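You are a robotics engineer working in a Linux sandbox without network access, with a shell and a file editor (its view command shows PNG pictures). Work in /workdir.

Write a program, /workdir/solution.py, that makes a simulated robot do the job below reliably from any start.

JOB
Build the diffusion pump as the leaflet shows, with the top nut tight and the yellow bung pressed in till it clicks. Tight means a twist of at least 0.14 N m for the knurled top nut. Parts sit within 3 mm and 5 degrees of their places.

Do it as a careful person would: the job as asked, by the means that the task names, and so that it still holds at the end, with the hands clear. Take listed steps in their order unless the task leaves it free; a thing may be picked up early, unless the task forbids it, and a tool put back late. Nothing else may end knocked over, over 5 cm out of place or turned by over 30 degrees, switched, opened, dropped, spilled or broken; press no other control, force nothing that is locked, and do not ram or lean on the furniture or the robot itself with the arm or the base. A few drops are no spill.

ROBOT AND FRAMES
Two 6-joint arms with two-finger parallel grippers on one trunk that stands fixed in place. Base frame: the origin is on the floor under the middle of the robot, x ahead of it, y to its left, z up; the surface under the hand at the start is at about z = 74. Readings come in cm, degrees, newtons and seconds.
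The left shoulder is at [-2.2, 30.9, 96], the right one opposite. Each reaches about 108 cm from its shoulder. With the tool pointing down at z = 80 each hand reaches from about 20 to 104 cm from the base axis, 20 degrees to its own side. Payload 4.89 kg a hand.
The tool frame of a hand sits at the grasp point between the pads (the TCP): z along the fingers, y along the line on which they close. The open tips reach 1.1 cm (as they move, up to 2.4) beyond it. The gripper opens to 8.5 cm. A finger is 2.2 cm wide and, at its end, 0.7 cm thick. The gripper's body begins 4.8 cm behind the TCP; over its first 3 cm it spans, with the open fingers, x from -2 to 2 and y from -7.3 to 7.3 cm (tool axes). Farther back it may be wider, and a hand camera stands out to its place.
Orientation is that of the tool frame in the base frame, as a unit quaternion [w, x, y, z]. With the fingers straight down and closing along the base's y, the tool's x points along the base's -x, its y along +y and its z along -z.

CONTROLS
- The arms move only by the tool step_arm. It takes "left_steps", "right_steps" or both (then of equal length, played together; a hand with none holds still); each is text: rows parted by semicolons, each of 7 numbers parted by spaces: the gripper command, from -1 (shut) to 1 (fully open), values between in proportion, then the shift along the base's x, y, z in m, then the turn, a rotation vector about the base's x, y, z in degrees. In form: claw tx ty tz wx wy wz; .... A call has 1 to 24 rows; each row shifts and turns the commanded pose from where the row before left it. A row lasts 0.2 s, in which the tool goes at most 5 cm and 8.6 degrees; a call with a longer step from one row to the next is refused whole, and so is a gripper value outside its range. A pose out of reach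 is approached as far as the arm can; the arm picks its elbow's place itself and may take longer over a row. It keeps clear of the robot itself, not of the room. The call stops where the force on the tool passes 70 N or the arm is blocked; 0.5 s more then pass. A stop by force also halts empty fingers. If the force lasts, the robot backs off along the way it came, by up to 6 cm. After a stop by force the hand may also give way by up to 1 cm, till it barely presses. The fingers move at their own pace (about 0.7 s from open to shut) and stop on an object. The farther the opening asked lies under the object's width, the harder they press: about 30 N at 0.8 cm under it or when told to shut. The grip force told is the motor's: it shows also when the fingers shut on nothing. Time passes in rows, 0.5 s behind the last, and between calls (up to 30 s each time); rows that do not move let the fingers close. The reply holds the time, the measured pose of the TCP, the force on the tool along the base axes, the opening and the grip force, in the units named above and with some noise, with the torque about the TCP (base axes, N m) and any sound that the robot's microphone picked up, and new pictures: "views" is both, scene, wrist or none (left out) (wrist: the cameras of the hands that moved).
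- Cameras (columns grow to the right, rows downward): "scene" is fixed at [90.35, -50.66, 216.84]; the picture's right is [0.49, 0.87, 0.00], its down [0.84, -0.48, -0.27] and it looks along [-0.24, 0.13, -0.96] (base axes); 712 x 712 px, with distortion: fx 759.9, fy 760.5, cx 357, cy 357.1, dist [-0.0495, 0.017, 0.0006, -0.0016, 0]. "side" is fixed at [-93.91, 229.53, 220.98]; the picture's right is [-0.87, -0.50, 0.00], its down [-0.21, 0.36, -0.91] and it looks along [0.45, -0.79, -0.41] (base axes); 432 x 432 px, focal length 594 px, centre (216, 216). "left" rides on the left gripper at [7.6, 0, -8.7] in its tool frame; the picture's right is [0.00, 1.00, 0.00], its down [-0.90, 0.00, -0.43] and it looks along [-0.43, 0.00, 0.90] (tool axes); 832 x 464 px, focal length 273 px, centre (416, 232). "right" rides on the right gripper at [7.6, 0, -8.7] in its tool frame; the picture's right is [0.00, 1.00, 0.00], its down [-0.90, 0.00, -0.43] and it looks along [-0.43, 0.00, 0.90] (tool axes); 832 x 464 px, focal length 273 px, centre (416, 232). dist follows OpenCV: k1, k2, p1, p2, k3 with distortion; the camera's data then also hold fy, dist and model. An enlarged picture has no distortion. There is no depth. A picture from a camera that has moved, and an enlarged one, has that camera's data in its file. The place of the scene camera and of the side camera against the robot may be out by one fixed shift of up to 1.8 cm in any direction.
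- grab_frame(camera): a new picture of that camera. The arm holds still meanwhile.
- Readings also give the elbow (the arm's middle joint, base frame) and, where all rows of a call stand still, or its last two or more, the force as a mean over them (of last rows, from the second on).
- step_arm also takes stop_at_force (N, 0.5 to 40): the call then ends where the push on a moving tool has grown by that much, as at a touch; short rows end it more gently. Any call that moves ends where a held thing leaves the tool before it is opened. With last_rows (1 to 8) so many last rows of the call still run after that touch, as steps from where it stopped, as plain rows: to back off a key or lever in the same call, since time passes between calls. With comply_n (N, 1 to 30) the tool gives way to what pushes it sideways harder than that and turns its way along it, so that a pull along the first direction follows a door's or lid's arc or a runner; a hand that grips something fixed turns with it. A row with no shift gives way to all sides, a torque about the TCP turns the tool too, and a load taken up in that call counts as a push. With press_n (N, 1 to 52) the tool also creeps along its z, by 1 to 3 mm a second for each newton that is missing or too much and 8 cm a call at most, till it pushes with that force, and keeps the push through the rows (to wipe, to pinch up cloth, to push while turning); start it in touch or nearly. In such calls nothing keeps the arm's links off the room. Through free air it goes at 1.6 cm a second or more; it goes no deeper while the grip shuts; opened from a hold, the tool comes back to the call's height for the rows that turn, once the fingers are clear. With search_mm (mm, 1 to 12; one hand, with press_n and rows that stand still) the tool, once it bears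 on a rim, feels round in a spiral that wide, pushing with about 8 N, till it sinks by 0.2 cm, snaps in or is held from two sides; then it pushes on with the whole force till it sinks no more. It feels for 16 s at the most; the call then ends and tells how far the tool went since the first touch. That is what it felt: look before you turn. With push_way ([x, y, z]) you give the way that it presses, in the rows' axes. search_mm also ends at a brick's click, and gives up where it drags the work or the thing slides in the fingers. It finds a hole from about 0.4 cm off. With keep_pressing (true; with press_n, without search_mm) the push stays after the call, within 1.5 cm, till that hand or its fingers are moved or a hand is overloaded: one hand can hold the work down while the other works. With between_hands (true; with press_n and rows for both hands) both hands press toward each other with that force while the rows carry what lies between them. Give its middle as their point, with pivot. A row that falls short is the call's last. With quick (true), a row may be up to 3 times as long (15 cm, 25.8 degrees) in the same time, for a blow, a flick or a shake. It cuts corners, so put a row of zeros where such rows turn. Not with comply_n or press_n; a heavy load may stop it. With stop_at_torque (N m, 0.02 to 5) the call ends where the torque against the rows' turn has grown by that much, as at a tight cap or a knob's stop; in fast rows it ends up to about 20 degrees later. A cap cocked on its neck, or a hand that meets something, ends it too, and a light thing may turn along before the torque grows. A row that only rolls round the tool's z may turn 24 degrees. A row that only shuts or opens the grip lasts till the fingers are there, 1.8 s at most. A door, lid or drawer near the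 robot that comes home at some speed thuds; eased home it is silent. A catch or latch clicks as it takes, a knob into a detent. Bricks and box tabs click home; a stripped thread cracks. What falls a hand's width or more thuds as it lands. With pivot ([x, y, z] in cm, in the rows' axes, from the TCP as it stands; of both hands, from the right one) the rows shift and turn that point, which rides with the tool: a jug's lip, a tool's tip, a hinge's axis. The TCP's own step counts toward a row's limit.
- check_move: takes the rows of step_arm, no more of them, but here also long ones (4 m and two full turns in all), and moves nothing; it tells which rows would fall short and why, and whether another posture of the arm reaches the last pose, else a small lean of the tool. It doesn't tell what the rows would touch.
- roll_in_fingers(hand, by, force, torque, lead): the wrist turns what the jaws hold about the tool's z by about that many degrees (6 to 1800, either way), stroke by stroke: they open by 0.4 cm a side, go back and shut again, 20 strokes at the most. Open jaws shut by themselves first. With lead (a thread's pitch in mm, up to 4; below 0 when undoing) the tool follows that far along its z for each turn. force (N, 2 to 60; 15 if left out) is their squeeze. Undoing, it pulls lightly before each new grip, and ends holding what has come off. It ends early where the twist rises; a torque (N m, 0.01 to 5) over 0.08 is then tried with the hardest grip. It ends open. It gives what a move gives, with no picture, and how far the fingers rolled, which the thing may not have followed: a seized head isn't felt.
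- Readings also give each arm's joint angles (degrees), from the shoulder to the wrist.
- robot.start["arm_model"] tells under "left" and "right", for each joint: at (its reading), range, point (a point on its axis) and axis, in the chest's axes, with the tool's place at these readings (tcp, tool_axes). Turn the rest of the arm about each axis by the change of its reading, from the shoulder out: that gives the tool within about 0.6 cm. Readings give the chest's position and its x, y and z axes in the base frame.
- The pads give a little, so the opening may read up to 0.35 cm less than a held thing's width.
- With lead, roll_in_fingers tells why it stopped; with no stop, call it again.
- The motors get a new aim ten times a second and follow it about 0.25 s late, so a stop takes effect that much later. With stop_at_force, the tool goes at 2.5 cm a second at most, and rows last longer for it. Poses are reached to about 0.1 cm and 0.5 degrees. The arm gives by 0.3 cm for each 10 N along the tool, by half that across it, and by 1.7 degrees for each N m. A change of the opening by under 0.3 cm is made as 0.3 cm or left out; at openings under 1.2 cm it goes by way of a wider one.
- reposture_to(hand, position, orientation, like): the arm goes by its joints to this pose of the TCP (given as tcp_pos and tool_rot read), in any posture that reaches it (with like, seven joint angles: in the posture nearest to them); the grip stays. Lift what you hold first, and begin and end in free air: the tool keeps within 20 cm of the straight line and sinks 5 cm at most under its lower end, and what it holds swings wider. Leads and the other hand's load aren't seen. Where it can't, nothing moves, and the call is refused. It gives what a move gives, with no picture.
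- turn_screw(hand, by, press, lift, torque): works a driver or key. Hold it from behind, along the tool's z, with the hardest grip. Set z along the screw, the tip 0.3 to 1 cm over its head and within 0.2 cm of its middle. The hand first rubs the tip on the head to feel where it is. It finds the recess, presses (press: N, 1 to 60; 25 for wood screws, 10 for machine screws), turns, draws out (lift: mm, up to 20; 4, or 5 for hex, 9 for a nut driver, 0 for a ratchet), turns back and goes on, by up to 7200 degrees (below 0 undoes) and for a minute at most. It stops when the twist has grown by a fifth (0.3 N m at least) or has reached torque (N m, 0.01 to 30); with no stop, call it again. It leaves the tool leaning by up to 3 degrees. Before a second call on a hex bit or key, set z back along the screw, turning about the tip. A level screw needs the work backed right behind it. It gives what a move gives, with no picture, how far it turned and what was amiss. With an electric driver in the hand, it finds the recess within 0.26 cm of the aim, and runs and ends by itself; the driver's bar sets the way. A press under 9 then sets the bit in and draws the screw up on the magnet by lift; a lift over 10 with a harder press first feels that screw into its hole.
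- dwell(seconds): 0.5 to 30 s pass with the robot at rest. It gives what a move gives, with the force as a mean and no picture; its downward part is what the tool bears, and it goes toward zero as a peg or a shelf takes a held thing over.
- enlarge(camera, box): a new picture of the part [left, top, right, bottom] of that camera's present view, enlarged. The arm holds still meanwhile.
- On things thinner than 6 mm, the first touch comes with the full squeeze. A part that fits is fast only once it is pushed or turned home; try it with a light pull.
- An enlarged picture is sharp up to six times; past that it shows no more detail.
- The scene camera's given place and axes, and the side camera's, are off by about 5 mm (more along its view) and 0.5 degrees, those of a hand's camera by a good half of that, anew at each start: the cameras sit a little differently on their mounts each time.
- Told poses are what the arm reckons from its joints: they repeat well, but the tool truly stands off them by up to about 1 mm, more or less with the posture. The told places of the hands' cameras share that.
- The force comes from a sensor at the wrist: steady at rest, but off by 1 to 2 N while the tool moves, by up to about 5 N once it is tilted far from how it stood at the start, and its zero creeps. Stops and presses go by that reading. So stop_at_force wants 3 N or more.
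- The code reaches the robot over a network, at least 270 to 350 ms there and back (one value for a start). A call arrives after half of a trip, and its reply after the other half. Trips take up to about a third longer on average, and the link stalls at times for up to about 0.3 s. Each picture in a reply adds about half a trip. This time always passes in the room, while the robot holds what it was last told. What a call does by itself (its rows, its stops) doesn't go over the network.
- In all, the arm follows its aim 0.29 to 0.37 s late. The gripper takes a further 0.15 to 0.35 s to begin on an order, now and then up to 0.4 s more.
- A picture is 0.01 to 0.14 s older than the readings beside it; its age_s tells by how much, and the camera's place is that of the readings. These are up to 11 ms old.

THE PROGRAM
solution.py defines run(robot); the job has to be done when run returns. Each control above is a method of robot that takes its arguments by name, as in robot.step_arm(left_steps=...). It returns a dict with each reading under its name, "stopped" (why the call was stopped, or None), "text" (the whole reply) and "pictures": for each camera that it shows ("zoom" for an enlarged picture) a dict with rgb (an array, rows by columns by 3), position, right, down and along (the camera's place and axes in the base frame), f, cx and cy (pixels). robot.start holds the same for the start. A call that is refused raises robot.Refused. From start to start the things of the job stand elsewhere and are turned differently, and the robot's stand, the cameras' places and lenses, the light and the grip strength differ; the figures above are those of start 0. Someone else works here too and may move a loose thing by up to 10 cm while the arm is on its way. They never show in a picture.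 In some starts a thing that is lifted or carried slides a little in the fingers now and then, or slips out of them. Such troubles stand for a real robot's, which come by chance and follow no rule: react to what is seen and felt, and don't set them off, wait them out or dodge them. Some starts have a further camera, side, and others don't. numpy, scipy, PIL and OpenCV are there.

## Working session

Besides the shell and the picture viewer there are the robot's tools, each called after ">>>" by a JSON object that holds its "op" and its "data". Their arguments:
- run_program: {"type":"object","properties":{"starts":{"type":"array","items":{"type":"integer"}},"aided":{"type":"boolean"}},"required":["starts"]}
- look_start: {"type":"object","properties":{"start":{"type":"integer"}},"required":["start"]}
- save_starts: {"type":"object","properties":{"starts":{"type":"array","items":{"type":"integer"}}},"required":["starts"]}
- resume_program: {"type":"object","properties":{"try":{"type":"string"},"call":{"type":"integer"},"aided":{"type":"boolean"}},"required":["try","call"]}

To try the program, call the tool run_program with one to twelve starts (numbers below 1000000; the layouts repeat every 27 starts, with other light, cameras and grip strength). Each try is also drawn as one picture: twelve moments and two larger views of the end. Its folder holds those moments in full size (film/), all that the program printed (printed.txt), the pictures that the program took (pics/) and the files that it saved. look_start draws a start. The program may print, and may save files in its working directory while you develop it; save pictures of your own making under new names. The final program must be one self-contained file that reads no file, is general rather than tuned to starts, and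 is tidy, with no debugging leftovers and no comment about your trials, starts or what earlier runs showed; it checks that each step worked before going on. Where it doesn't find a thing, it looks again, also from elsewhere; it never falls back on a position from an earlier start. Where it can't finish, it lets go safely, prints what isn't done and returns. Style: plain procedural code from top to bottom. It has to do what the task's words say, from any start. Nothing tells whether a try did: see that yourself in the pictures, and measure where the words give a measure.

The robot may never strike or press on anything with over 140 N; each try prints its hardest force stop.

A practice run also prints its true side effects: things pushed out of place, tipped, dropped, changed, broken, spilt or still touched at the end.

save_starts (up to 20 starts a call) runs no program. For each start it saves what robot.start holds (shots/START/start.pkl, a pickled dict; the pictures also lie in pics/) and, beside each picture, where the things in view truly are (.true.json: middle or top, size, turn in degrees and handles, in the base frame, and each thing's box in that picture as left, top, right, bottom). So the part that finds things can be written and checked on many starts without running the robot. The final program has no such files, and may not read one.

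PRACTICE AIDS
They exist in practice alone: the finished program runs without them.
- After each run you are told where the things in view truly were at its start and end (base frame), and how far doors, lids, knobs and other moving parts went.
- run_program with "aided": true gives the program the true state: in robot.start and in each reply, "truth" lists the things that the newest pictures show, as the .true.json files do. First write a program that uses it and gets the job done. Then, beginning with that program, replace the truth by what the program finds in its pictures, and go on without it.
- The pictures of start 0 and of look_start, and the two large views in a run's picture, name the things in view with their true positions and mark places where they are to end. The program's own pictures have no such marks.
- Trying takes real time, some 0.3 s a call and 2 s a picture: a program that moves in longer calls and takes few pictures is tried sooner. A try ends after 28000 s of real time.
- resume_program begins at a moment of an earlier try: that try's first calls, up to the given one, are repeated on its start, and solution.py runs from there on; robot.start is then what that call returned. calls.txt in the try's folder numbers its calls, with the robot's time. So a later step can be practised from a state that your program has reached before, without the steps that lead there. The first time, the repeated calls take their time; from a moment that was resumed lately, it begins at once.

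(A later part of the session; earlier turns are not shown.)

View /workdir/a.png

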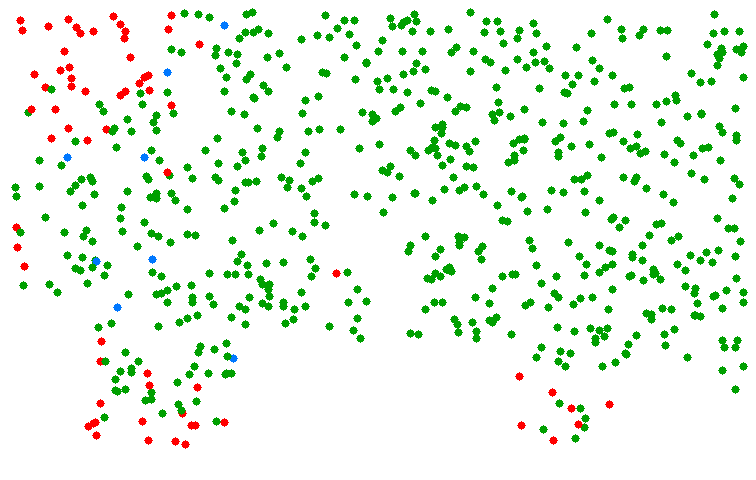

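```bash
cd /workdir; ls; wc -l src/*.py solution.py; cat mk.sh; cat mkresume.py
```

```text
__pycache__
a.png
allpics.py
b.png
cal0.npy
colours.pkl
dev.py
end_023.png
endsheet.py
ev.py
fin.py
final_v1.py
harness
lib0.py
log.txt
m1.py
m2.py
m3.py
m4.py
meas.py
meas_in.py
mk.sh
mkresume.py
mont.py
mounts.pkl
pairs.png
pairs.py
pics
rect.py
runs
shots
shots.py
solution.py
src
src_v2
src_v3
src_v4
start0
sub.py
t.py
t1.py
t10.py
t11.py
t12.py
t13.py
t14.py
t15.py
t16.py
t17.py
t18.py
t19.py
t2.py
t20.py
t21.py
t22.py
t23.py
t24.py
t25.py
t26.py
t27.py
t28.py
t29.py
t3.py
t4.py
t5.py
t6.py
t7.py
t8.py
t9.py
v
   214 src/a_head.py
   310 src/b_vision.py
   173 src/c_room.py
   125 src/d_move.py
   375 src/e_find.py
   333 src/f_handle.py
   220 src/g_build.py
    70 src/z_debug.py
  1750 solution.py
  3570 total
#!/bin/sh
cd /workdir
if [ "$1" = final ]; then cat src/[a-y]_*.py > solution.py; else cat src/[a-z]_*.py > solution.py; fi
python3 -m py_compile solution.py && wc -l solution.py
import sys,pickle,base64,subprocess
run,k=sys.argv[1],int(sys.argv[2])
w=pickle.load(open(f'/workdir/runs/{run}/views/{k:03d}.pkl','rb'))[3]
subprocess.run(['./mk.sh'])
open('/workdir/solution.py','a').write(f'''

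import base64
def _run(robot):
    world.update(pickle.loads(base64.b64decode({base64.b64encode(pickle.dumps(w))!r})));world.update(robot=robot,reply=robot.start)
    try:
        for name in PARTS[len(world['built']):{sys.argv[3] if len(sys.argv)>3 else ''}]:
            fit_part(name);world['built'].append(name);print(name+': in place')
    except Trouble as t: print('Stopped',t)
    withdraw()
''')
```

```bash
cd /workdir; cat src/a_head.py src/b_vision.py
```

```text
"""Builds the diffusion pump in the leaflet's order.

The hand cameras find the bench, the boiler and the parts by their outlines. Each part is
picked up, measured in the fingers, put on the boiler's axis and checked there. A part that
has fallen is found again and stood up: by leaning the hand if it lies on its side, by
passing it to the other hand if it lies upside down.

Lengths are in cm, angles in degrees, all in the base frame. A hand's pose is
[x, y, z, yaw, lean]: the fingers always close along a level line. A part's place is
(foot, axis): the middle of its underside and the direction of its top.
"""
import cv2
import numpy as np
from scipy.optimize import least_squares
from scipy.spatial.transform import Rotation

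UP = np.array([0.0, 0.0, 1.0])

# The work cell, measured from the bench's near right corner.
BENCH_Z = 74.0
BENCH_SIZE = np.array([80.0, 126.0])
SHELF_CORNER = np.array([-10.3, 36.0])
FILE_CORNER = np.array([53.0, 12.0, 36.0])
DISH = (69.2, 111.3, 8.5, 4.8)
LEAFLET_WIDTH, LEAFLET_HEIGHT, LEAFLET_DEPTH, LEAFLET_SLOPE = 42.0, 26.5, 19.3, 0.46

# The boiler: heights over the bench, how far its side port stands from the rod, and its plate.
ROD_TOP, PORT_TOP, PORT_OUT = 13.8, 4.9, 7.8
PLATE_X, PLATE_Y, PLATE_TOP = 6.0, 5.0, 0.6
# The barrel's coil: its radius, and the heights between which it is wound.
COIL_RADIUS, COIL_LOW, COIL_HIGH = 3.3, 2.9, 7.2
# How far a chimney's side holes are under its top, and how deep a skirt is hollowed.
HOLES_DOWN, SKIRT_HOLLOW = 1.2, 0.9

NUT_TORQUE = 0.2
NUT_PITCH_MM = 1.0


def bored(radius, height):
    return [(0.41, 0), (radius, 0), (radius, height), (0.41, height), (0.35, height - 0.07), (0.35, 0.07)]


def skirt(radius):
    return [(radius - 0.27, 0), (radius, 0), (radius, 0.89), (0.9, 1.5), (0.35, 1.5), (0.35, SKIRT_HOLLOW + 0.1),
            (0.44, SKIRT_HOLLOW), (radius - 0.35, SKIRT_HOLLOW - 0.05)]


# Cross sections as (radius, height), counterclockwise.
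SECTION = {
    "splash plate": bored(2.2, 0.9),
    "large chimney": bored(1.8, 2.4),
    "large skirt": skirt(2.35),
    "medium chimney": bored(1.3, 2.2),
    "medium skirt": skirt(1.9),
    "small chimney": bored(0.9, 2.0),
    "small skirt": skirt(1.5),
    "top nut": bored(1.1, 1.2),
    "cold cap": [(1.3, 0), (1.65, 0), (1.65, 1.42), (1.45, 1.6), (0, 1.6), (0, 1.2), (1.3, 1.2)],
    "barrel": [(2.62, 0), (2.92, 0), (2.92, 12.4), (2.62, 12.4)],
    "bung": [(0, 0), (2.42, 0), (2.58, 0.1), (2.58, 0.72), (2.9, 0.72), (2.9, 0.95), (1.1, 1.0), (1.1, 2.2), (0.9, 2.4), (0, 2.4)],
    "boiler": [(0, 3.0), (4.0, 3.0), (4.0, 3.4), (3.6, 3.4), (3.6, 4.4), (3.15, 4.4), (2.95, 4.2), (2.95, 3.4),
               (0.3, 3.4), (0.3, ROD_TOP - 0.1), (0.2, ROD_TOP), (0, ROD_TOP)],
    "port": [(0, -0.3), (1.5, -0.3), (1.5, 0), (0.85, 0), (0.85, -0.25), (0, -0.25)],
}
RADIUS = {name: max(r for r, _ in section) for name, section in SECTION.items()}
HEIGHT = {name: max(z for _, z in section) for name, section in SECTION.items()}
OUTERMOST = dict(RADIUS, barrel=COIL_RADIUS)

# The leaflet's steps: the part, the height of its foot over the bench when it is in place,
# the width at which it is gripped, the height over its foot that the finger tips go down to,
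# and the tilts at which it can lie after a fall.
STEPS = [
    ("splash plate", 3.4, 4.4, 0.15, (90,)),
    ("large chimney", 4.3, 3.6, 1.0, (90,)),
    ("large skirt", 5.8, 4.7, 0.15, (180,)),
    ("medium chimney", 7.3, 2.6, 0.7, (90,)),
    ("medium skirt", 8.6, 3.8, 0.15, (180,)),
    ("small chimney", 10.1, 1.8, 0.5, (90,)),
    ("small skirt", 11.2, 3.0, 0.15, (180,)),
    ("top nut", 12.7, 2.2, 0.2, (90,)),
    ("cold cap", 12.7, 3.3, 0.2, (90, 180)),
    ("barrel", 3.4, 5.8, 9.4, (90,)),
    ("bung", 15.1, 2.2, 1.15, (144, 180)),
]
PARTS = [step[0] for step in STEPS]
SEAT = {step[0]: BENCH_Z + step[1] for step in STEPS}
WIDTH = {step[0]: step[2] for step in STEPS}
TIP_LEVEL = {step[0]: step[3] for step in STEPS}
FALLEN_TILTS = {step[0]: step[4] for step in STEPS}
FASTENED = ("top nut", "bung")
SAME_BOTH_WAYS = ("splash plate", "large chimney", "top nut")
# By how much, at least, red outweighs blue on the parts that are not grey.
WARMTH = {"large skirt": 0.3, "medium skirt": 0.3, "small skirt": 0.3, "cold cap": 0.3, "barrel": 0.3, "bung": 0.15}

CAMERA_AT = np.array([7.6, 0.0, -8.65])
CAMERA_AXES = np.array([[0, 1, 0], [-0.903, 0, -0.43], [-0.43, 0, 0.903]]).T
CAMERA_F, CAMERA_MIDDLE = 272.8, np.array([416.0, 232.0])
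OPEN = 8.5

# Each arm's upright axis, the side to which its wrist stands off, and where it waits.
ARM_AXIS = {"right": np.array([6.0, -42.0, 96.0]), "left": np.array([6.0, 42.0, 96.0])}
ARM_SIDE = {"right": 1, "left": -1}
REST = {"right": np.array([38.0, -36.0, 116.0, 0, 0]), "left": np.array([38.0, 44.0, 116.0, 0, 0])}
OTHER = {"right": "left", "left": "right"}
WRIST_BACK = 24.2
# How far the hand stands off before a grip, lifts a part, pushes one out of a corner, and keeps from furniture.
HOVER, LIFT, PUSH, MARGIN = 9.0, 2.5, 4.0, 1.5
# The parts that are no wider than a finger, so that two hands can hold them only end by end.
NARROW = [name for name in PARTS if 2 * RADIUS[name] <= 2.2]
# The hand's greatest lean at the bench, and how far from upright a part may be let go there and still settle on its foot.
STEEPEST = 47.0
SETTLES = {name: np.degrees(np.arctan2(2 * RADIUS[name], HEIGHT[name])) - 17 for name in PARTS}

# The yaws and distances from which the bench is searched, one after the other.
LOOKS = ((0, 32), (70, 24), (-70, 24), (140, 30))

# The share of a part's outline that has to lie on edges of the picture, and how much more if its colour seems wrong.
GOOD_FIT, OFF_COLOUR = 0.45, 0.25

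world = {}


class Trouble(Exception):
    """A step did not go as it should; the text tells what was seen or felt."""


def unit(vector):
    return vector / np.linalg.norm(vector, axis=-1, keepdims=True)


def turn(degrees):
    return Rotation.from_rotvec(degrees, degrees=True).as_matrix()


def heading(degrees):
    angle = np.radians(degrees)
    return np.stack([np.cos(angle), np.sin(angle), 0 * angle], -1)


def angle_between(a, b):
    return np.degrees(np.arccos(np.clip(a @ b, -1, 1)))


def grid(*spans):
    """All offsets within the given (half span, step) along x, y and z."""
    axes = [np.arange(-round(half / step), round(half / step) + 1) * step for half, step in spans]
    points = np.stack(np.meshgrid(*axes, indexing="ij"), -1).reshape(-1, len(spans))
    return np.pad(points, ((0, 0), (0, 3 - len(spans))))


def tool_axes(pose):
    """The tool's x, y and z axes as columns, for one pose or many."""
    pose = np.asarray(pose, float)
    ahead, lean = heading(pose[..., 3]), np.radians(pose[..., 4:5])
    along = np.sin(lean) * ahead - np.cos(lean) * UP
    across = heading(pose[..., 3] + 90)
    return np.stack([np.cross(across, along), across, along], -1)


def finger_reach(gap):
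    """How far the finger tips stand beyond the TCP at this opening."""
    return np.sqrt(5.75 ** 2 - (gap / 2 - 0.55) ** 2) - 3.3


def to_base(frame, points):
    """Points of a frame [x, y, yaw] that lies on the bench, in the base frame."""
    points, frame = np.asarray(points, float), np.asarray(frame, float)
    origin = frame * [1, 1, 0] + BENCH_Z * UP
    return (origin + points[..., :1] * heading(frame[..., 2]) + points[..., 1:2] * heading(frame[..., 2] + 90)
            + points[..., 2:] * UP)


def to_frame(frame, points):
    return (points - np.array([frame[0], frame[1], BENCH_Z])) @ turn(frame[2] * UP)


def middle_of(name, place):
    return place[0] + place[1] * HEIGHT[name] / 2


def end_for_end(name, place):
    return place[0] + place[1] * HEIGHT[name], -place[1]


def underside(name, axis):
    """How far over its foot the part's lowest point is when its top points this way. On its side it lies on a flat."""
    across = np.hypot(axis[0], axis[1]) * (COIL_RADIUS / RADIUS[name] if name == "barrel" else 0.93)
    return min(z * axis[2] - r * across for r, z in SECTION[name])


def floor_level(points):
    """The height of the bench, or of the boiler's plate, under each point."""
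    x, y, _ = np.moveaxis(to_frame(world["boiler"], points), -1, 0)
    return BENCH_Z + PLATE_TOP * ((abs(x) < PLATE_X) & (abs(y) < PLATE_Y))


def resting(name, point, axis):
    """The place of a part that rests with its middle over the point."""
    return np.r_[(point - axis * HEIGHT[name] / 2)[:2], floor_level(point) - underside(name, axis)], axis


def tilted_axes(tilt, step):
    """The directions with this tilt from upright, every so many degrees all round."""
    yaws = np.arange(0.0, 360, step if tilt % 180 else 360)
    return np.sin(np.radians(tilt)) * heading(yaws) + np.cos(np.radians(tilt)) * UP


def on_axis(z):
    """The point of the boiler's axis at this height."""
    return np.r_[world["boiler"][:2], z]


def off_axis(point):
    return np.linalg.norm(point[:2] - world["boiler"][:2])

# ---------------------------------------------------------------- pictures and outlines

def make_view(picture, mount, gap):
    """A hand camera's picture with its corrected place, its edges and where the fingers cover it."""
    told = np.array(picture["position"]), np.stack([picture[k] for k in ("right", "down", "along")], 1)
    view = {"told": told, "f": picture["f"], "middle": np.array([picture["cx"], picture["cy"]]) - 0.5}
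    view["eye"], view["axes"] = mounted(told, mount)
    zoomed = picture["f"] > 1.5 * CAMERA_F
    view["rgb"] = cv2.GaussianBlur(picture["rgb"].astype(np.float32), (0, 0), 1.3 if zoomed else 0.8)
    view["open"] = finger_mask(view, gap)
    return view


def mounted(told, mount):
    return told[0] + told[1] @ mount[:3], told[1] @ turn(mount[3:])


def project(view, points):
    local = (np.asarray(points) - view["eye"]) @ view["axes"]
    return local[..., :2] / np.maximum(local[..., 2:], 0.1) * view["f"] + view["middle"]


def on_level(view, pixels, z):
    """The points at height z that these pixels show."""
    flat = (np.asarray(pixels, float) - view["middle"]) / view["f"]
    rays = np.concatenate([flat, np.ones_like(flat[..., :1])], -1) @ view["axes"].T
    return view["eye"] + rays * (z - view["eye"][2]) / np.minimum(rays[..., 2:], -1e-3)


def pixels_per_cm(view, point):
    return view["f"] / max((point - view["eye"]) @ view["axes"][:, 2], 1.0)


def lookup(image, pixels, outside=0):
    columns, rows = np.round(pixels[..., 0]).astype(int), np.round(pixels[..., 1]).astype(int)
    inside = (columns >= 0) & (columns < image.shape[1]) & (rows >= 0) & (rows < image.shape[0])
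    values = image[rows * inside, columns * inside]
    values[~inside] = outside
    return values


def cover(mask, pixels, grow=0):
    """Clears the mask within the hull of these pixels."""
    hull = cv2.convexHull(np.round(np.clip(pixels, -2e4, 2e4)).astype(np.int32))
    cv2.fillConvexPoly(mask, hull, 0)
    if grow:
        cv2.polylines(mask, [hull], True, 0, 2 * grow)


def finger_mask(view, gap):
    mask = np.ones(view["rgb"].shape[:2], np.uint8)
    mask[:2], mask[-2:], mask[:, :2], mask[:, -2:] = 0, 0, 0, 0
    tip, inner = finger_reach(gap), gap / 2
    blocks = [((-1.2, 1.2), (inner + 0.05, inner + 1.4), (tip - 3.8, tip + 0.1)),
              ((-1.6, 1.6), (inner - 0.1, inner + 3.4), (tip - 6.0, tip - 3.4)),
              ((-2.0, 2.0), (0.0, 7.4), (-8.0, -4.5))]
    axes = view["told"][1] @ CAMERA_AXES.T
    tcp = view["told"][0] - axes @ CAMERA_AT
    for xs, ys, zs in blocks:
        for side in (-1, 1):
            corners = np.array([[x, side * y, z] for x in xs for y in ys for z in zs])
            cover(mask, project(view, tcp + corners @ axes.T))
    return mask


def edge_maps(view):
    """The picture's edges, and for each of eight directions the distance to the next such edge."""
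    if "edges" not in view:
        across = cv2.Sobel(view["rgb"], cv2.CV_32F, 1, 0) / 8
        down = cv2.Sobel(view["rgb"], cv2.CV_32F, 0, 1) / 8
        strongest = (across ** 2 + down ** 2).argmax(2)[..., None]
        across, down = (np.take_along_axis(g, strongest, 2)[..., 0] for g in (across, down))
        view["grain"] = max(float(np.median(np.hypot(across, down))), 0.4)
        edges = cv2.Canny((across * 50).astype(np.int16), (down * 50).astype(np.int16),
                          125 * view["grain"], 225 * view["grain"], L2gradient=True) > 0
        direction = np.arctan2(down, across) / np.pi * 8
        distances = []
        for sector in range(8):
            fits = edges & (np.abs((direction - sector + 4) % 8 - 4) < 1.0)
            distances.append(cv2.distanceTransform((~fits).astype(np.uint8), cv2.DIST_L2, 3))
        view["edges"], view["strength"], view["distances"] = edges, np.hypot(across, down), np.stack(distances)
    return view["distances"]


def solid_of(name):
    """The cross section as a raster of 50 pixels a cm, with its origin at radius 0 and height -1."""
    solids = world.setdefault("solids", {})
    if name not in solids:
        solid = np.zeros((800, 220), np.uint8)
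        cv2.fillPoly(solid, [np.round((np.array(SECTION[name]) + [0, 1]) * 50).astype(np.int32)], 1)
        if name == "barrel":
            solid[int(50 * (COIL_LOW + 1)):int(50 * (COIL_HIGH + 1)), 135:int(50 * COIL_RADIUS)] = 1
        solids[name] = cv2.erode(solid, np.ones((3, 3), np.uint8))
    return solids[name]


def frame_of(axis):
    side = unit(np.cross(axis, [0.0, 1.0, 0.0] if abs(axis[1]) < 0.9 else UP))
    return np.stack([side, np.cross(axis, side), axis], 1)


def skin_of(name, axis):
    """Points all over the part, from its foot, when its top points this way."""
    rings = [r * heading(np.arange(0, 360, 30.0)) + z * UP for r, z in SECTION[name] + [(0, 0)]]
    return np.concatenate(rings) @ frame_of(axis).T


def outline(name, place, eye):
    """The edge points that show from the eye, from the part's foot, with their tangents and weights."""
    foot, axis = place
    frame = frame_of(axis)
    eye = (eye - foot) @ frame
    section = np.array(SECTION[name], float)
    points, tangents, weights = [], [], []
    faces = unit(np.roll(section, -1, 0) - section)
    sharp = (faces * np.roll(faces, 1, 0)).sum(1) < 0.9
    for (r, z), (next_r, next_z), shows in zip(section, np.roll(section, -1, 0), sharp):
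        if r > 0 and shows:
            ring = heading(np.linspace(0, 360, int(12 + 16 * r), endpoint=False))
            points.append(r * ring + z * UP)
            tangents.append(np.cross(UP, ring))
            in_shadow = foot[2] + z * axis[2] < BENCH_Z + 0.1 and abs(axis[2]) > 0.9
            weights.append(np.full(len(ring), (0.4 if in_shadow else 1.0) * min(0.3 + abs(unit(eye - z * UP)[2]), 1)))
        if next_z - z > 0.5 and r > 0:
            cosine = (r + (next_r - r) / (next_z - z) * (eye[2] - z)) / max(np.hypot(eye[0], eye[1]), 1e-6)
            if abs(cosine) < 1:
                share = np.linspace(0.1, 0.9, int(2 + 2.5 * (next_z - z)))[:, None]
                for side in (-1, 1):
                    out = heading(np.degrees(np.arctan2(eye[1], eye[0]) + side * np.arccos(cosine)))
                    low, high = r * out + z * UP, next_r * out + next_z * UP
                    points.append(low + share * (high - low))
                    tangents.append(np.tile(unit(high - low), (len(share), 1)))
                    weights.append(np.full(len(share), 0.6))
    points, tangents, weights = (np.concatenate(a) for a in (points, tangents, weights))
    steps = np.r_[np.arange(0.05, 1, 0.05), np.arange(1, np.hypot(2 * RADIUS[name], HEIGHT[name]), 0.13)]
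    rays = points[:, None] + steps[:, None] * unit(eye - points)[:, None]
    cells = np.stack([np.hypot(rays[..., 0], rays[..., 1]), rays[..., 2] + 1], -1) * 50
    hidden = lookup(solid_of(name), cells).any(1)
    shown = ~hidden | hidden.all()
    return points[shown] @ frame.T, tangents[shown] @ frame.T, weights[shown]


def image_normals(view, points, tangents):
    along = project(view, points + 0.01 * tangents) - project(view, points)
    return unit(np.stack([along[:, 1], -along[:, 0]], 1) + 1e-9)


def agreement(view, name, place, offsets, tolerance):
    """For each offset of the place, the share of the outline that lies on like-directed edges."""
    points, tangents, weights = outline(name, place, view["eye"])
    points = points + place[0]
    normals = image_normals(view, points, tangents)
    sector = np.round(np.arctan2(normals[:, 1], normals[:, 0]) / np.pi * 8).astype(int) % 8
    pixels = project(view, points + offsets[:, None])
    seen = lookup(view["open"], pixels) > 0
    columns, rows = (np.round(pixels[..., k]).astype(int) * seen for k in (0, 1))
    near = 1 - (np.minimum(edge_maps(view)[sector, rows, columns], tolerance) / tolerance) ** 2
    return (near * seen) @ weights / np.maximum(seen @ weights, 0.7 * weights.sum())


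def search(view, name, places, offsets, step):
    """The best of these places, each tried at all offsets, with its agreement."""
    tolerance = max(2.0, 1.2 * step * pixels_per_cm(view, places[0][0]))
    best = (-1.0, None)
    for foot, axis in places:
        scores = agreement(view, name, (foot, axis), offsets, tolerance)
        if scores.max() > best[0]:
            best = (scores.max(), (foot + offsets[scores.argmax()], axis))
    return best


def edge_pairs(view, name, place, reach):
    """Outline points, and for each the edge that lies next to it in the picture."""
    edge_maps(view)
    points, tangents, weights = outline(name, place, view["eye"])
    pixels, normals = project(view, points + place[0]), image_normals(view, points + place[0], tangents)
    steps = np.arange(-reach - 1, reach + 1.1, 0.5)
    line = (pixels[:, None] + steps[:, None] * normals[:, None]).astype(np.float32)
    colours = cv2.remap(view["rgb"], line[..., 0], line[..., 1], cv2.INTER_LINEAR, borderMode=cv2.BORDER_REPLICATE)
    slope = np.abs(colours[:, 2:] - colours[:, :-2]).max(2)
    peaks = (slope[:, 1:-1] >= slope[:, :-2]) & (slope[:, 1:-1] > slope[:, 2:])
    index = (peaks * np.sqrt(slope[:, 1:-1]) * np.exp(-(steps[2:-2] / reach) ** 2)).argmax(1)
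    before, at, after = (slope[np.arange(len(index)), index + k] for k in (0, 1, 2))
    shift = steps[index + 2] + 0.25 * np.clip((before - after) / (before - 2 * at + after - 1e-6), -2, 2)
    weights = weights * np.clip(at / view["grain"] / 6 - 0.3, 0, 1) * lookup(view["open"], pixels) * peaks.any(1)
    return points, pixels + shift[:, None] * normals, normals, weights


def misfit(view, points, found, normals, weights, scale):
    error = ((project(view, points) - found) * normals).sum(1) / scale
    return weights * error / np.sqrt(1 + np.abs(error))


def refine(views, name, place, freedom, reaches=(5, 3, 2)):
    """Fits the place to the edges in the views. Each row of freedom is a shift and a turn that it may make."""
    for reach in reaches:
        pairs = [edge_pairs(view, name, place, reach) for view in views]
        pivot = place[1] * HEIGHT[name] / 2

        def errors(amounts):
            move = amounts @ freedom
            middle, spin = place[0] + pivot + move[:3], turn(move[3:])
            return np.concatenate([amounts] + [misfit(view, middle + (points - pivot) @ spin.T, *edges, reach / 4)
                                               for view, (points, *edges) in zip(views, pairs)])

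        move = least_squares(errors, np.zeros(len(freedom)), loss="cauchy", f_scale=1.0, max_nfev=15).x @ freedom
        place = place[0] + pivot + move[:3] - turn(move[3:]) @ pivot, turn(move[3:]) @ place[1]
    return np.mean([agreement(view, name, place, np.zeros((1, 3)), 2.5)[0] for view in views]), place


TUMBLING = np.diag([1.0, 1, 1, 5, 5, 5])
SLIDING, FLOATING, SWIVELLING = TUMBLING[:2], TUMBLING[:3], TUMBLING[[0, 1, 5]]


def locate(view, name, place, spread, rise=0.0):
    """Finds a part within spread of a place, and within rise over or under it."""
    step = max(spread / 9, 0.06)
    _, place = search(view, name, [place], grid((spread, step), (spread, step), (rise, 2 * step)), step)
    fine = step / 3
    _, place = search(view, name, [place], grid((1.3 * step, fine), (1.3 * step, fine), (min(rise, 2 * step), 2 * fine)), fine)
    return refine([view], name, place, FLOATING if rise else SLIDING)


def locate_fallen(view, name, point, tilt, spread):
    """Finds a part that lies on the bench at this tilt, turned any way, within spread of the point."""
    step = spread / 10
    places = [resting(name, point, axis) for axis in tilted_axes(tilt, 12)]
    _, place = search(view, name, places, grid((spread, step), (spread, step)), step)
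    places = [resting(name, middle_of(name, place), turn(yaw * UP) @ place[1]) for yaw in (0, -3, 3, -6, 6, -9, 9)]
    _, place = search(view, name, places, grid((1.3 * step, step / 3), (1.3 * step, step / 3)), step / 3)
    score, place = refine([view], name, place, SWIVELLING)
    return score, top_end_first(view, name, place)


def side_colours(view, name, place, heights):
    """The colours across that side of the part which faces the camera, at these heights over its foot."""
    foot, axis = place
    facing = unit(np.cross(axis, np.cross(view["eye"] - foot, axis)))
    ring = heading(np.arange(-58, 59, 4.0)) @ [facing, np.cross(axis, facing), axis] * (RADIUS[name] + OUTERMOST[name]) / 2
    return np.array([lookup(view["rgb"], project(view, foot + z * axis + ring)) for z in heights])


def warmth(colours, percentile):
    return np.percentile((colours[..., 0] - colours[..., 2]) / (colours.max(-1) + 5), percentile)


def coil_shows(view, place):
    """How much like copper the barrel's coil looks in its least likely quarter."""
    colours = side_colours(view, "barrel", place, np.linspace(COIL_LOW + 0.5, COIL_HIGH - 0.5, 34))
    return min(warmth(quarter, 75) for half in np.split(colours, 2) for quarter in np.split(half, 2, axis=1))


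def holes_show(view, name, place):
    under, at, over = side_colours(view, name, place, HEIGHT[name] - HOLES_DOWN + np.array([-0.25, 0, 0.25])).mean(2)
    return np.sort(np.minimum(under, over) - at)[-5:].mean()


def noted_end_on(view, name, place):
    """Whether the part lies as it was noted, with one end toward the camera, so that its side hardly shows."""
    foot, axis = place
    as_noted = name in world["loose"] and abs(axis @ world["loose"][name][1]) > 0.9
    return as_noted and abs(axis[2]) < 0.5 and abs(unit(view["eye"] - foot) @ axis) > 0.7


def top_end_first(view, name, place):
    """Turns a place end for end where the part's coil or holes, or what is known of it, show that to be right."""
    other = end_for_end(name, place)
    if name == "top nut" and name in world["loose"] or name == "barrel" and noted_end_on(view, name, place):
        return other if other[1] @ world["loose"][name][1] > 0 else place
    if name == "barrel":
        return other if coil_shows(view, other) > coil_shows(view, place) + 0.1 else place
    if "chimney" in name:
        return other if holes_show(view, name, other) > holes_show(view, name, place) + 8 else place
    return place


def colour_fits(view, name, place):
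    """Whether the part is brass, copper or yellow where it does not glare if it should be, and grey if not."""
    if name == "barrel":
        return noted_end_on(view, name, place) or coil_shows(view, place) > WARMTH[name]
    beside = np.ones_like(view["open"])
    cover(beside, project(view, place[0] + outline(name, place, view["eye"])[0]))
    colours = view["rgb"][(beside == 0) & (view["open"] > 0)]
    return len(colours) > 0 and (warmth(colours, 85) > WARMTH[name] if name in WARMTH else warmth(colours, 50) < 0.35)


def fit_mount(views, foot):
    """How the camera sits on its mount and where the boiler is, from views of it from several sides."""
    places = [locate(view, "boiler", (foot, UP), 1.5, 1.2)[1] for view in views]
    state = np.r_[np.zeros(6), np.mean([place[0][:2] for place in places], 0), np.zeros(3 * len(views))]
    for reach in (4, 3, 2, 2):
        pairs = [edge_pairs(view, "boiler", place, reach) for view, place in zip(views, places)]

        def feet(state):
            return np.r_[state[6:8], BENCH_Z] + state[8:].reshape(-1, 3)

        def errors(state):
            parts = [state[:3] / 0.5, state[3:6] / 0.5, state[8:] / 0.006]
            for view, foot, (points, found, normals, weights) in zip(views, feet(state), pairs):
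                view["eye"], view["axes"] = mounted(view["told"], state[:6])
                parts.append(misfit(view, foot + points, found, normals, weights, 0.7))
            return np.concatenate(parts)

        state = least_squares(errors, state, max_nfev=30).x
        errors(state)
        places = [(foot, UP) for foot in feet(state)]
    scores = [agreement(view, "boiler", place, np.zeros((1, 3)), 2.5)[0] for view, place in zip(views, places)]
    return state[:6], [place[0] for place in places], scores
```

```bash
cd /workdir; cat src/c_room.py src/d_move.py
```

```text
# ---------------------------------------------------------------- room for the arm

def part_posts(name, place):
    """Upright cylinders that hold the part: x, y, radius and top."""
    foot, axis = place
    slant = np.hypot(axis[0], axis[1])
    top = foot[2] - underside(name, -axis)
    end = slant * min(HEIGHT[name], OUTERMOST[name]) / 2
    heights = np.linspace(end, HEIGHT[name] - end, 1 + int(slant * HEIGHT[name] / 0.9 + 0.7))
    return [(*(foot + z * axis)[:2], np.hypot(OUTERMOST[name], end), top) for z in heights]


def all_posts(without=()):
    """Upright cylinders that hold the dish, the loose parts and the pump, but for those named."""
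    posts = [(*to_base(world["bench"], [DISH[0], DISH[1], 0])[:2], DISH[2], BENCH_Z + DISH[3])]
    places = [item for item in world["loose"].items() if item[0] not in without]
    if "boiler" in world and "pump" not in without:
        x, y, yaw = world["boiler"]
        posts += [(x, y, 4.05, BENCH_Z + 3.45), (x, y, 3.65, BENCH_Z + 4.45), (x, y, 0.35, BENCH_Z + ROD_TOP)]
        for out, radius in ((PORT_OUT, 1.6), (6.0, 1.1), (4.6, 1.1)):
            posts.append((*(on_axis(0) + out * heading(yaw))[:2], radius, BENCH_Z + PORT_TOP))
        places += [(name, (on_axis(SEAT[name]), UP)) for name in world["built"]]
    return posts + [post for name, place in places for post in part_posts(name, place)]


def at_hand(name, point):
    """What is no obstacle when a part at this point is looked at or gripped: itself, and the pump if it is on its axis."""
    return [name, "pump"] if off_axis(point) < 0.4 else [name]


def ground_level(points, without):
    """The height of whatever a falling thing would land on at each point."""
    level = floor_level(points)
    for x, y, radius, top in all_posts(without):
        under = np.hypot(points[..., 0] - x, points[..., 1] - y) < max(radius - 0.4, 0.3)
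        level = np.where(under, np.maximum(level, top), level)
    return level


def outside(*depths):
    """The distance from a block, given how far a point lies outside each of its faces."""
    depths = np.stack(np.broadcast_arrays(*depths))
    return np.linalg.norm(np.maximum(depths, 0), axis=0) + np.minimum(depths.max(0), 0)


def free_space(points, without=()):
    """How far each point is from the nearest thing but the bench top, less a margin for furniture."""
    x, y, z = np.moveaxis(to_frame(world["bench"], points), -1, 0)
    furniture = [outside(x - SHELF_CORNER[0], y - SHELF_CORNER[1]), BENCH_SIZE[0] - 3.5 - x, y + 0.5,
                 outside(FILE_CORNER[0] - x, y - FILE_CORNER[1], z - FILE_CORNER[2])]
    gaps = [np.min(furniture, 0) - world["margin"]]
    if "leaflet" in world:
        x, y, z = np.moveaxis(to_frame(world["leaflet"], points), -1, 0)
        front = (LEAFLET_SLOPE * z - x) / np.hypot(1, LEAFLET_SLOPE)
        gaps.append(outside(np.maximum(front, z - LEAFLET_HEIGHT), abs(y) - LEAFLET_WIDTH / 2, x - LEAFLET_DEPTH) - 0.5)
    if "boiler" in world:
        x, y, z = np.moveaxis(to_frame(world["boiler"], points), -1, 0)
        gaps.append(outside(abs(x) - PLATE_X - 0.2, abs(y) - PLATE_Y - 0.2, z - PLATE_TOP))
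    for x, y, radius, top in all_posts(without):
        gaps.append(outside(np.hypot(points[..., 0] - x, points[..., 1] - y) - radius, points[..., 2] - top))
    return np.min(gaps, 0)


def hand_balls(gap, held):
    """Balls that fill the hand and what it holds: middle in the tool frame, and radius."""
    tip, inner = finger_reach(gap), gap / 2
    finger = [(x, inner + 0.35, tip - 0.35, 0.42) for x in (-0.75, 0, 0.75)]
    finger += [(x, inner + 0.65, tip - back, 0.75) for x in (-0.5, 0.5) for back in (1.1, 2.1, 3.1)]
    finger += [(x, inner + 1.5, tip - 5.1, 1.9) for x in (-0.5, 0.5)]
    finger += [(0, inner / 2 + 3.3, tip / 2 - 7, 2.1), (0, 5.0, -9, 2.2), (0, 1.5, -6.9, 2.1), (-4.2, 0.8, -9.7, 1.8)]
    balls = [(x, side * y, z, radius) for x, y, z, radius in finger for side in (-1, 1)]
    balls += [(0, 0, z, 4.2) for z in (-12, -15.5, -19.5, -23.5, -27)] + [(8.05, 0, -10, 2.2), (5.3, 0, -11.5, 1.9)]
    if held:
        name, foot, axis = held
        end = min(HEIGHT[name] / 2, 2.0)
        radius = np.hypot(RADIUS[name], end)
        balls += [(*(foot + axis * z), radius) for z in np.linspace(end, HEIGHT[name] - end, 4)]
    return np.array(balls)


def arm_balls(hand, poses):
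    """Balls that fill the arm at each pose, their radii, and whether the arm reaches the pose."""
    along = tool_axes(poses)[..., 2]
    wrist = poses[:, :3] - WRIST_BACK * along
    x, y, _ = (wrist - ARM_AXIS[hand]).T
    pan = np.degrees(np.arctan2(y, x) - ARM_SIDE[hand] * np.arcsin(np.minimum(13.35 / np.hypot(x, y), 1)))
    ahead, aside = heading(pan), ARM_SIDE[hand] * heading(pan + 90)
    knee = wrist - 9.97 * unit(np.cross(along, heading(pan + 90)))
    out, up = ((knee - ARM_AXIS[hand]) * ahead).sum(1), knee[:, 2] - ARM_AXIS[hand][2]
    span = np.hypot(out, up)
    rise = np.arctan2(up, out) + np.arccos(np.clip((42.5 ** 2 + span ** 2 - 39.2 ** 2) / (85 * span), -1, 1))
    elbow = ARM_AXIS[hand] + 42.5 * (np.cos(rise)[:, None] * ahead + np.sin(rise)[:, None] * UP)
    forearm_end = knee - 13.35 * aside
    links = [(ARM_AXIS[hand] + 13.8 * aside, elbow + 13.8 * aside, 5.6, 10), (elbow + aside, elbow + 13.8 * aside, 6.2, 3),
             (elbow - 0.7 * aside, forearm_end - 0.7 * aside, 6.3, 12), (forearm_end, knee, 4.6, 4),
             (knee + 0.2 * (knee - wrist), wrist, 4.6, 4)]
    balls = np.concatenate([np.linspace(start, end, count, axis=1) for start, end, _, count in links], 1)
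    radii = np.concatenate([np.full(count, radius) for _, _, radius, count in links])
    reaches = ((span < 80.8) & (out > 18) & (abs(poses[:, 3] - pan) < 162) & (abs((along * aside).sum(1)) < 0.8))
    return balls, radii, reaches


def clearance(hand, poses, gap, held=None, without=()):
    """The room round hand and arm at each pose; far below zero where the pose can't be taken."""
    poses = np.asarray(poses, float)
    flat = poses.reshape(-1, 5)
    own = hand_balls(gap, held)
    balls, radii, reaches = arm_balls(hand, flat)
    reaches &= (balls[..., 2] - radii).min(1) > BENCH_Z + 2
    balls = np.concatenate([flat[:, None, :3] + own[:, :3] @ tool_axes(flat).transpose(0, 2, 1), balls], 1)
    radii = np.r_[own[:, 3], radii]
    possible = reaches & ((balls[..., 2] - radii).min(1) > BENCH_Z - 0.3)
    room = np.full(len(flat), -99.0)
    room[possible] = (free_space(balls[possible], without) - radii).min(1)
    return room.reshape(poses.shape[:-1])


def in_sight(poses, point, without=()):
    """Whether nothing stands between the hand's camera at each pose and this point."""
    eyes = poses[:, :3] + tool_axes(poses) @ CAMERA_AT
    line = point + np.arange(3.0, 30.0)[:, None, None] * unit(eyes - point)
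    return free_space(line, without).min(0) > 0.8


def backed_off(poses, distance, rise=0.0):
    """The poses drawn back along the tool and raised."""
    poses = np.array(poses, float)
    poses[..., :3] += rise * UP - distance * tool_axes(poses)[..., 2]
    return poses


def leg(start, end):
    """Poses in small steps from start to end, with the wrist on a straight line, and the rows used up to each."""
    ends = backed_off([start, end], WRIST_BACK)
    change = ends[1] - ends[0]
    count = 2 + int(max(np.linalg.norm(change[:3]), abs(change[3]) / 3, abs(change[4]) / 2.5) / 1.2)
    poses = backed_off(np.linspace(ends[0], ends[1], count), -WRIST_BACK)
    steps = np.diff(poses, axis=0)
    rows = np.maximum(np.linalg.norm(steps[:, :3], axis=1) / 4.6, np.hypot(steps[:, 3], steps[:, 4]) / 8.0)
    return poses, np.r_[0, np.cumsum(rows)]


def find_route(hand, start, goal, gap, held):
    """The corners of a way from start to goal that keeps clear of everything."""
    def raised(pose, z):
        return np.r_[pose[:2], max(pose[2], z), pose[3:]]

    middle = (start + goal) / 2
    routes = [[start, goal]]
    for z in BENCH_Z + np.arange(16, 44, 4.5):
        over = raised(middle, z) * [1, 1, 1, 1, 0]
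        routes += [[start, raised(start, z), raised(goal, z), goal], [start, raised(start, z), over, raised(goal, z), goal]]
    chance = np.random.default_rng(0)
    for z in chance.uniform(BENCH_Z + 12, BENCH_Z + 42, 120):
        via = np.r_[ARM_AXIS[hand][:2] + chance.uniform([40, -25], [80, 25]) + [0, 15 * ARM_SIDE[hand]], z,
                    chance.uniform(*sorted([start[3], goal[3] + 1e-6])), 0]
        leave, arrive = (backed_off(end, *np.maximum(chance.uniform(-10, 10, 2), 0)) for end in (start, goal))
        routes.append([start, leave, via, arrive, goal])
    at_ends = clearance(hand, [start, goal], gap, held)
    if at_ends[1] < -0.5:
        raise Trouble("there is no room for the arm where it should go")
    for margin, slack in ((2.0, 0.1), (0.7, 0.25), (0.1, 0.5)):
        for corners in routes:
            poses = np.concatenate([leg(a, b)[0] for a, b in zip(corners, corners[1:])])
            need = np.full(len(poses), margin)
            for end, room in zip((start, goal), at_ends):
                near = np.linalg.norm(poses[:, :3] - end[:3], axis=1) < (10 if room > -50 else 4)
                need[near] = np.minimum(need[near], room - slack)
            if (clearance(hand, poses, gap, held) >= need).all():
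                return corners
    raise Trouble("there is no clear way for the arm")


# ---------------------------------------------------------------- moving

def call(control, **arguments):
    world["reply"] = getattr(world["robot"], control)(**arguments)
    return world["reply"]


def measured(hand):
    """The hand's position and axes as the robot reads them."""
    w, x, y, z = world["reply"][hand + "_tool_rot"]
    return np.array(world["reply"][hand + "_tcp_pos"], float), Rotation.from_quat([x, y, z, w]).as_matrix()


def pose_of(hand):
    position, axes = measured(hand)
    pan = world["reply"][hand + "_joint angles"][0]
    yaw = pan + (np.degrees(np.arctan2(-axes[0, 1], axes[1, 1])) - pan + 180) % 360 - 180
    return np.r_[position, yaw, np.degrees(np.arctan2(axes[:, 2] @ heading(yaw), -axes[2, 2]))]


def gap_of(hand):
    return world["reply"][hand + "_finger_gap"]


def row(hand, shift, spin):
    return " ".join(f"{value:.6f}" for value in (world["claw"][hand], *shift / 100, *spin))


def turn_between(start, end):
    return Rotation.from_matrix(end @ start.T).as_rotvec(degrees=True)


def drive(hand, poses, **options):
    """Plays the poses as rows, from where the hand stands. Gives the reason if that was stopped."""
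    position, axes = measured(hand)
    rows = []
    for pose in poses:
        rows.append(row(hand, pose[:3] - position, turn_between(axes, tool_axes(pose))))
        position, axes = pose[:3], tool_axes(pose)
    for first in range(0, len(rows), 24):
        if call("step_arm", **{hand + "_steps": ";".join(rows[first:first + 24])}, **options)["stopped"]:
            break
    check_hold(hand)
    return world["reply"]["stopped"]


def steer(hand, position, axes, count, **options):
    """Moves in equal rows to a position with any tool axes. Gives the reason if that was stopped."""
    start, start_axes = measured(hand)
    step = row(hand, (position - start) / count, turn_between(start_axes, axes) / count)
    return call("step_arm", **{hand + "_steps": ";".join([step] * count)}, **options)["stopped"]


def grip_width(name, axis):
    """The part's width between the fingers, when its top points this way in the tool frame."""
    return np.select([abs(axis[..., 1]) > 0.7, axis[..., 2] > -0.5], [HEIGHT[name], 2 * RADIUS[name]], WIDTH[name])[()]


def check_hold(hand):
    if world["held"][hand]:
        name, _, axis = world["held"][hand]
        width = grip_width(name, axis)
        if gap_of(hand) < min(width - 0.6, 0.8 * width):
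            world["held"][hand] = None
            world["last seen"][name] = measured(hand)[0]
            raise Trouble(f"the {name} slipped out of the fingers")


def glide(hand, goal, pace=1.0):
    """Moves straight to the goal, starting and ending gently. After a stop the arms keep farther from the furniture."""
    poses, rows = leg(pose_of(hand), goal)
    time = np.linspace(0, 1, 3 + int(1.25 * rows[-1] / pace))[1:]
    share = (0.5 * time + 0.5 * time ** 2 * (3 - 2 * time)) * rows[-1]
    stopped = drive(hand, np.stack([np.interp(share, rows, column) for column in poses.T], 1))
    if stopped:
        world["margin"] += MARGIN
        raise Trouble(f"the arm was stopped: {stopped}")


def feel_to(hand, goal, force, step=0.5):
    """Moves slowly toward the goal. Tells whether it touched something on the way."""
    start = pose_of(hand)
    count = 2 + int(np.linalg.norm(goal[:3] - start[:3]) / step)
    return bool(drive(hand, np.linspace(start, goal, count)[1:], stop_at_force=force))


def travel(hand, goal):
    held = world["held"][hand]
    corners = find_route(hand, pose_of(hand), goal, gap_of(hand), held)
    for before, corner in zip(corners, corners[1:]):
        if np.abs(corner - before).max() > 1e-6:
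            glide(hand, corner, 0.7 if held else 1.0)


def set_gap(hand, gap):
    """Opens or shuts the fingers; a gap of 0 grips."""
    world["claw"][hand] = min(2 * gap / OPEN - 1, 1)
    world["held"][hand] = None
    call("step_arm", **{hand + "_steps": ";".join([f"{world['claw'][hand]:.3f} 0 0 0 0 0 0"] * 3)})


def use(hand):
    """Makes way for this hand by sending the other one to its rest."""
    other = OTHER[hand]
    if np.linalg.norm(pose_of(other)[:3] - REST[other][:3]) > 3:
        travel(other, REST[other])


def poses_toward(hand, point, leans, yaw=0.0):
    """Poses with the TCP at this point, for this yaw and for all other ways in which the hand can be turned."""
    x, y, _ = point - ARM_AXIS[hand]
    yaws = yaw + 15 * round((np.degrees(np.arctan2(y, x)) - yaw) / 15) + np.arange(-180, 181, 7.5)
    return np.array([[*point, yaw, lean] for lean in leans for yaw in yaws])


def look_at(hand, point, distance, yaw=0.0, without=()):
    """Brings the hand to a free view of the point, turned as near to yaw as it can be. Tells whether it could."""
    poses = backed_off(poses_toward(hand, point, (0, 15, -15, 30, -30, 45, -45)), distance)
    room = clearance(hand, poses, OPEN)
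    cost = abs(poses[:, 3] - yaw) / 3 + abs(poses[:, 4]) + 60 * ~in_sight(poses, point, without)
    if room.max() > 1.5:
        travel(hand, poses[np.where(room > 1.5, cost, np.inf).argmin()])
    return room.max() > 1.5
```

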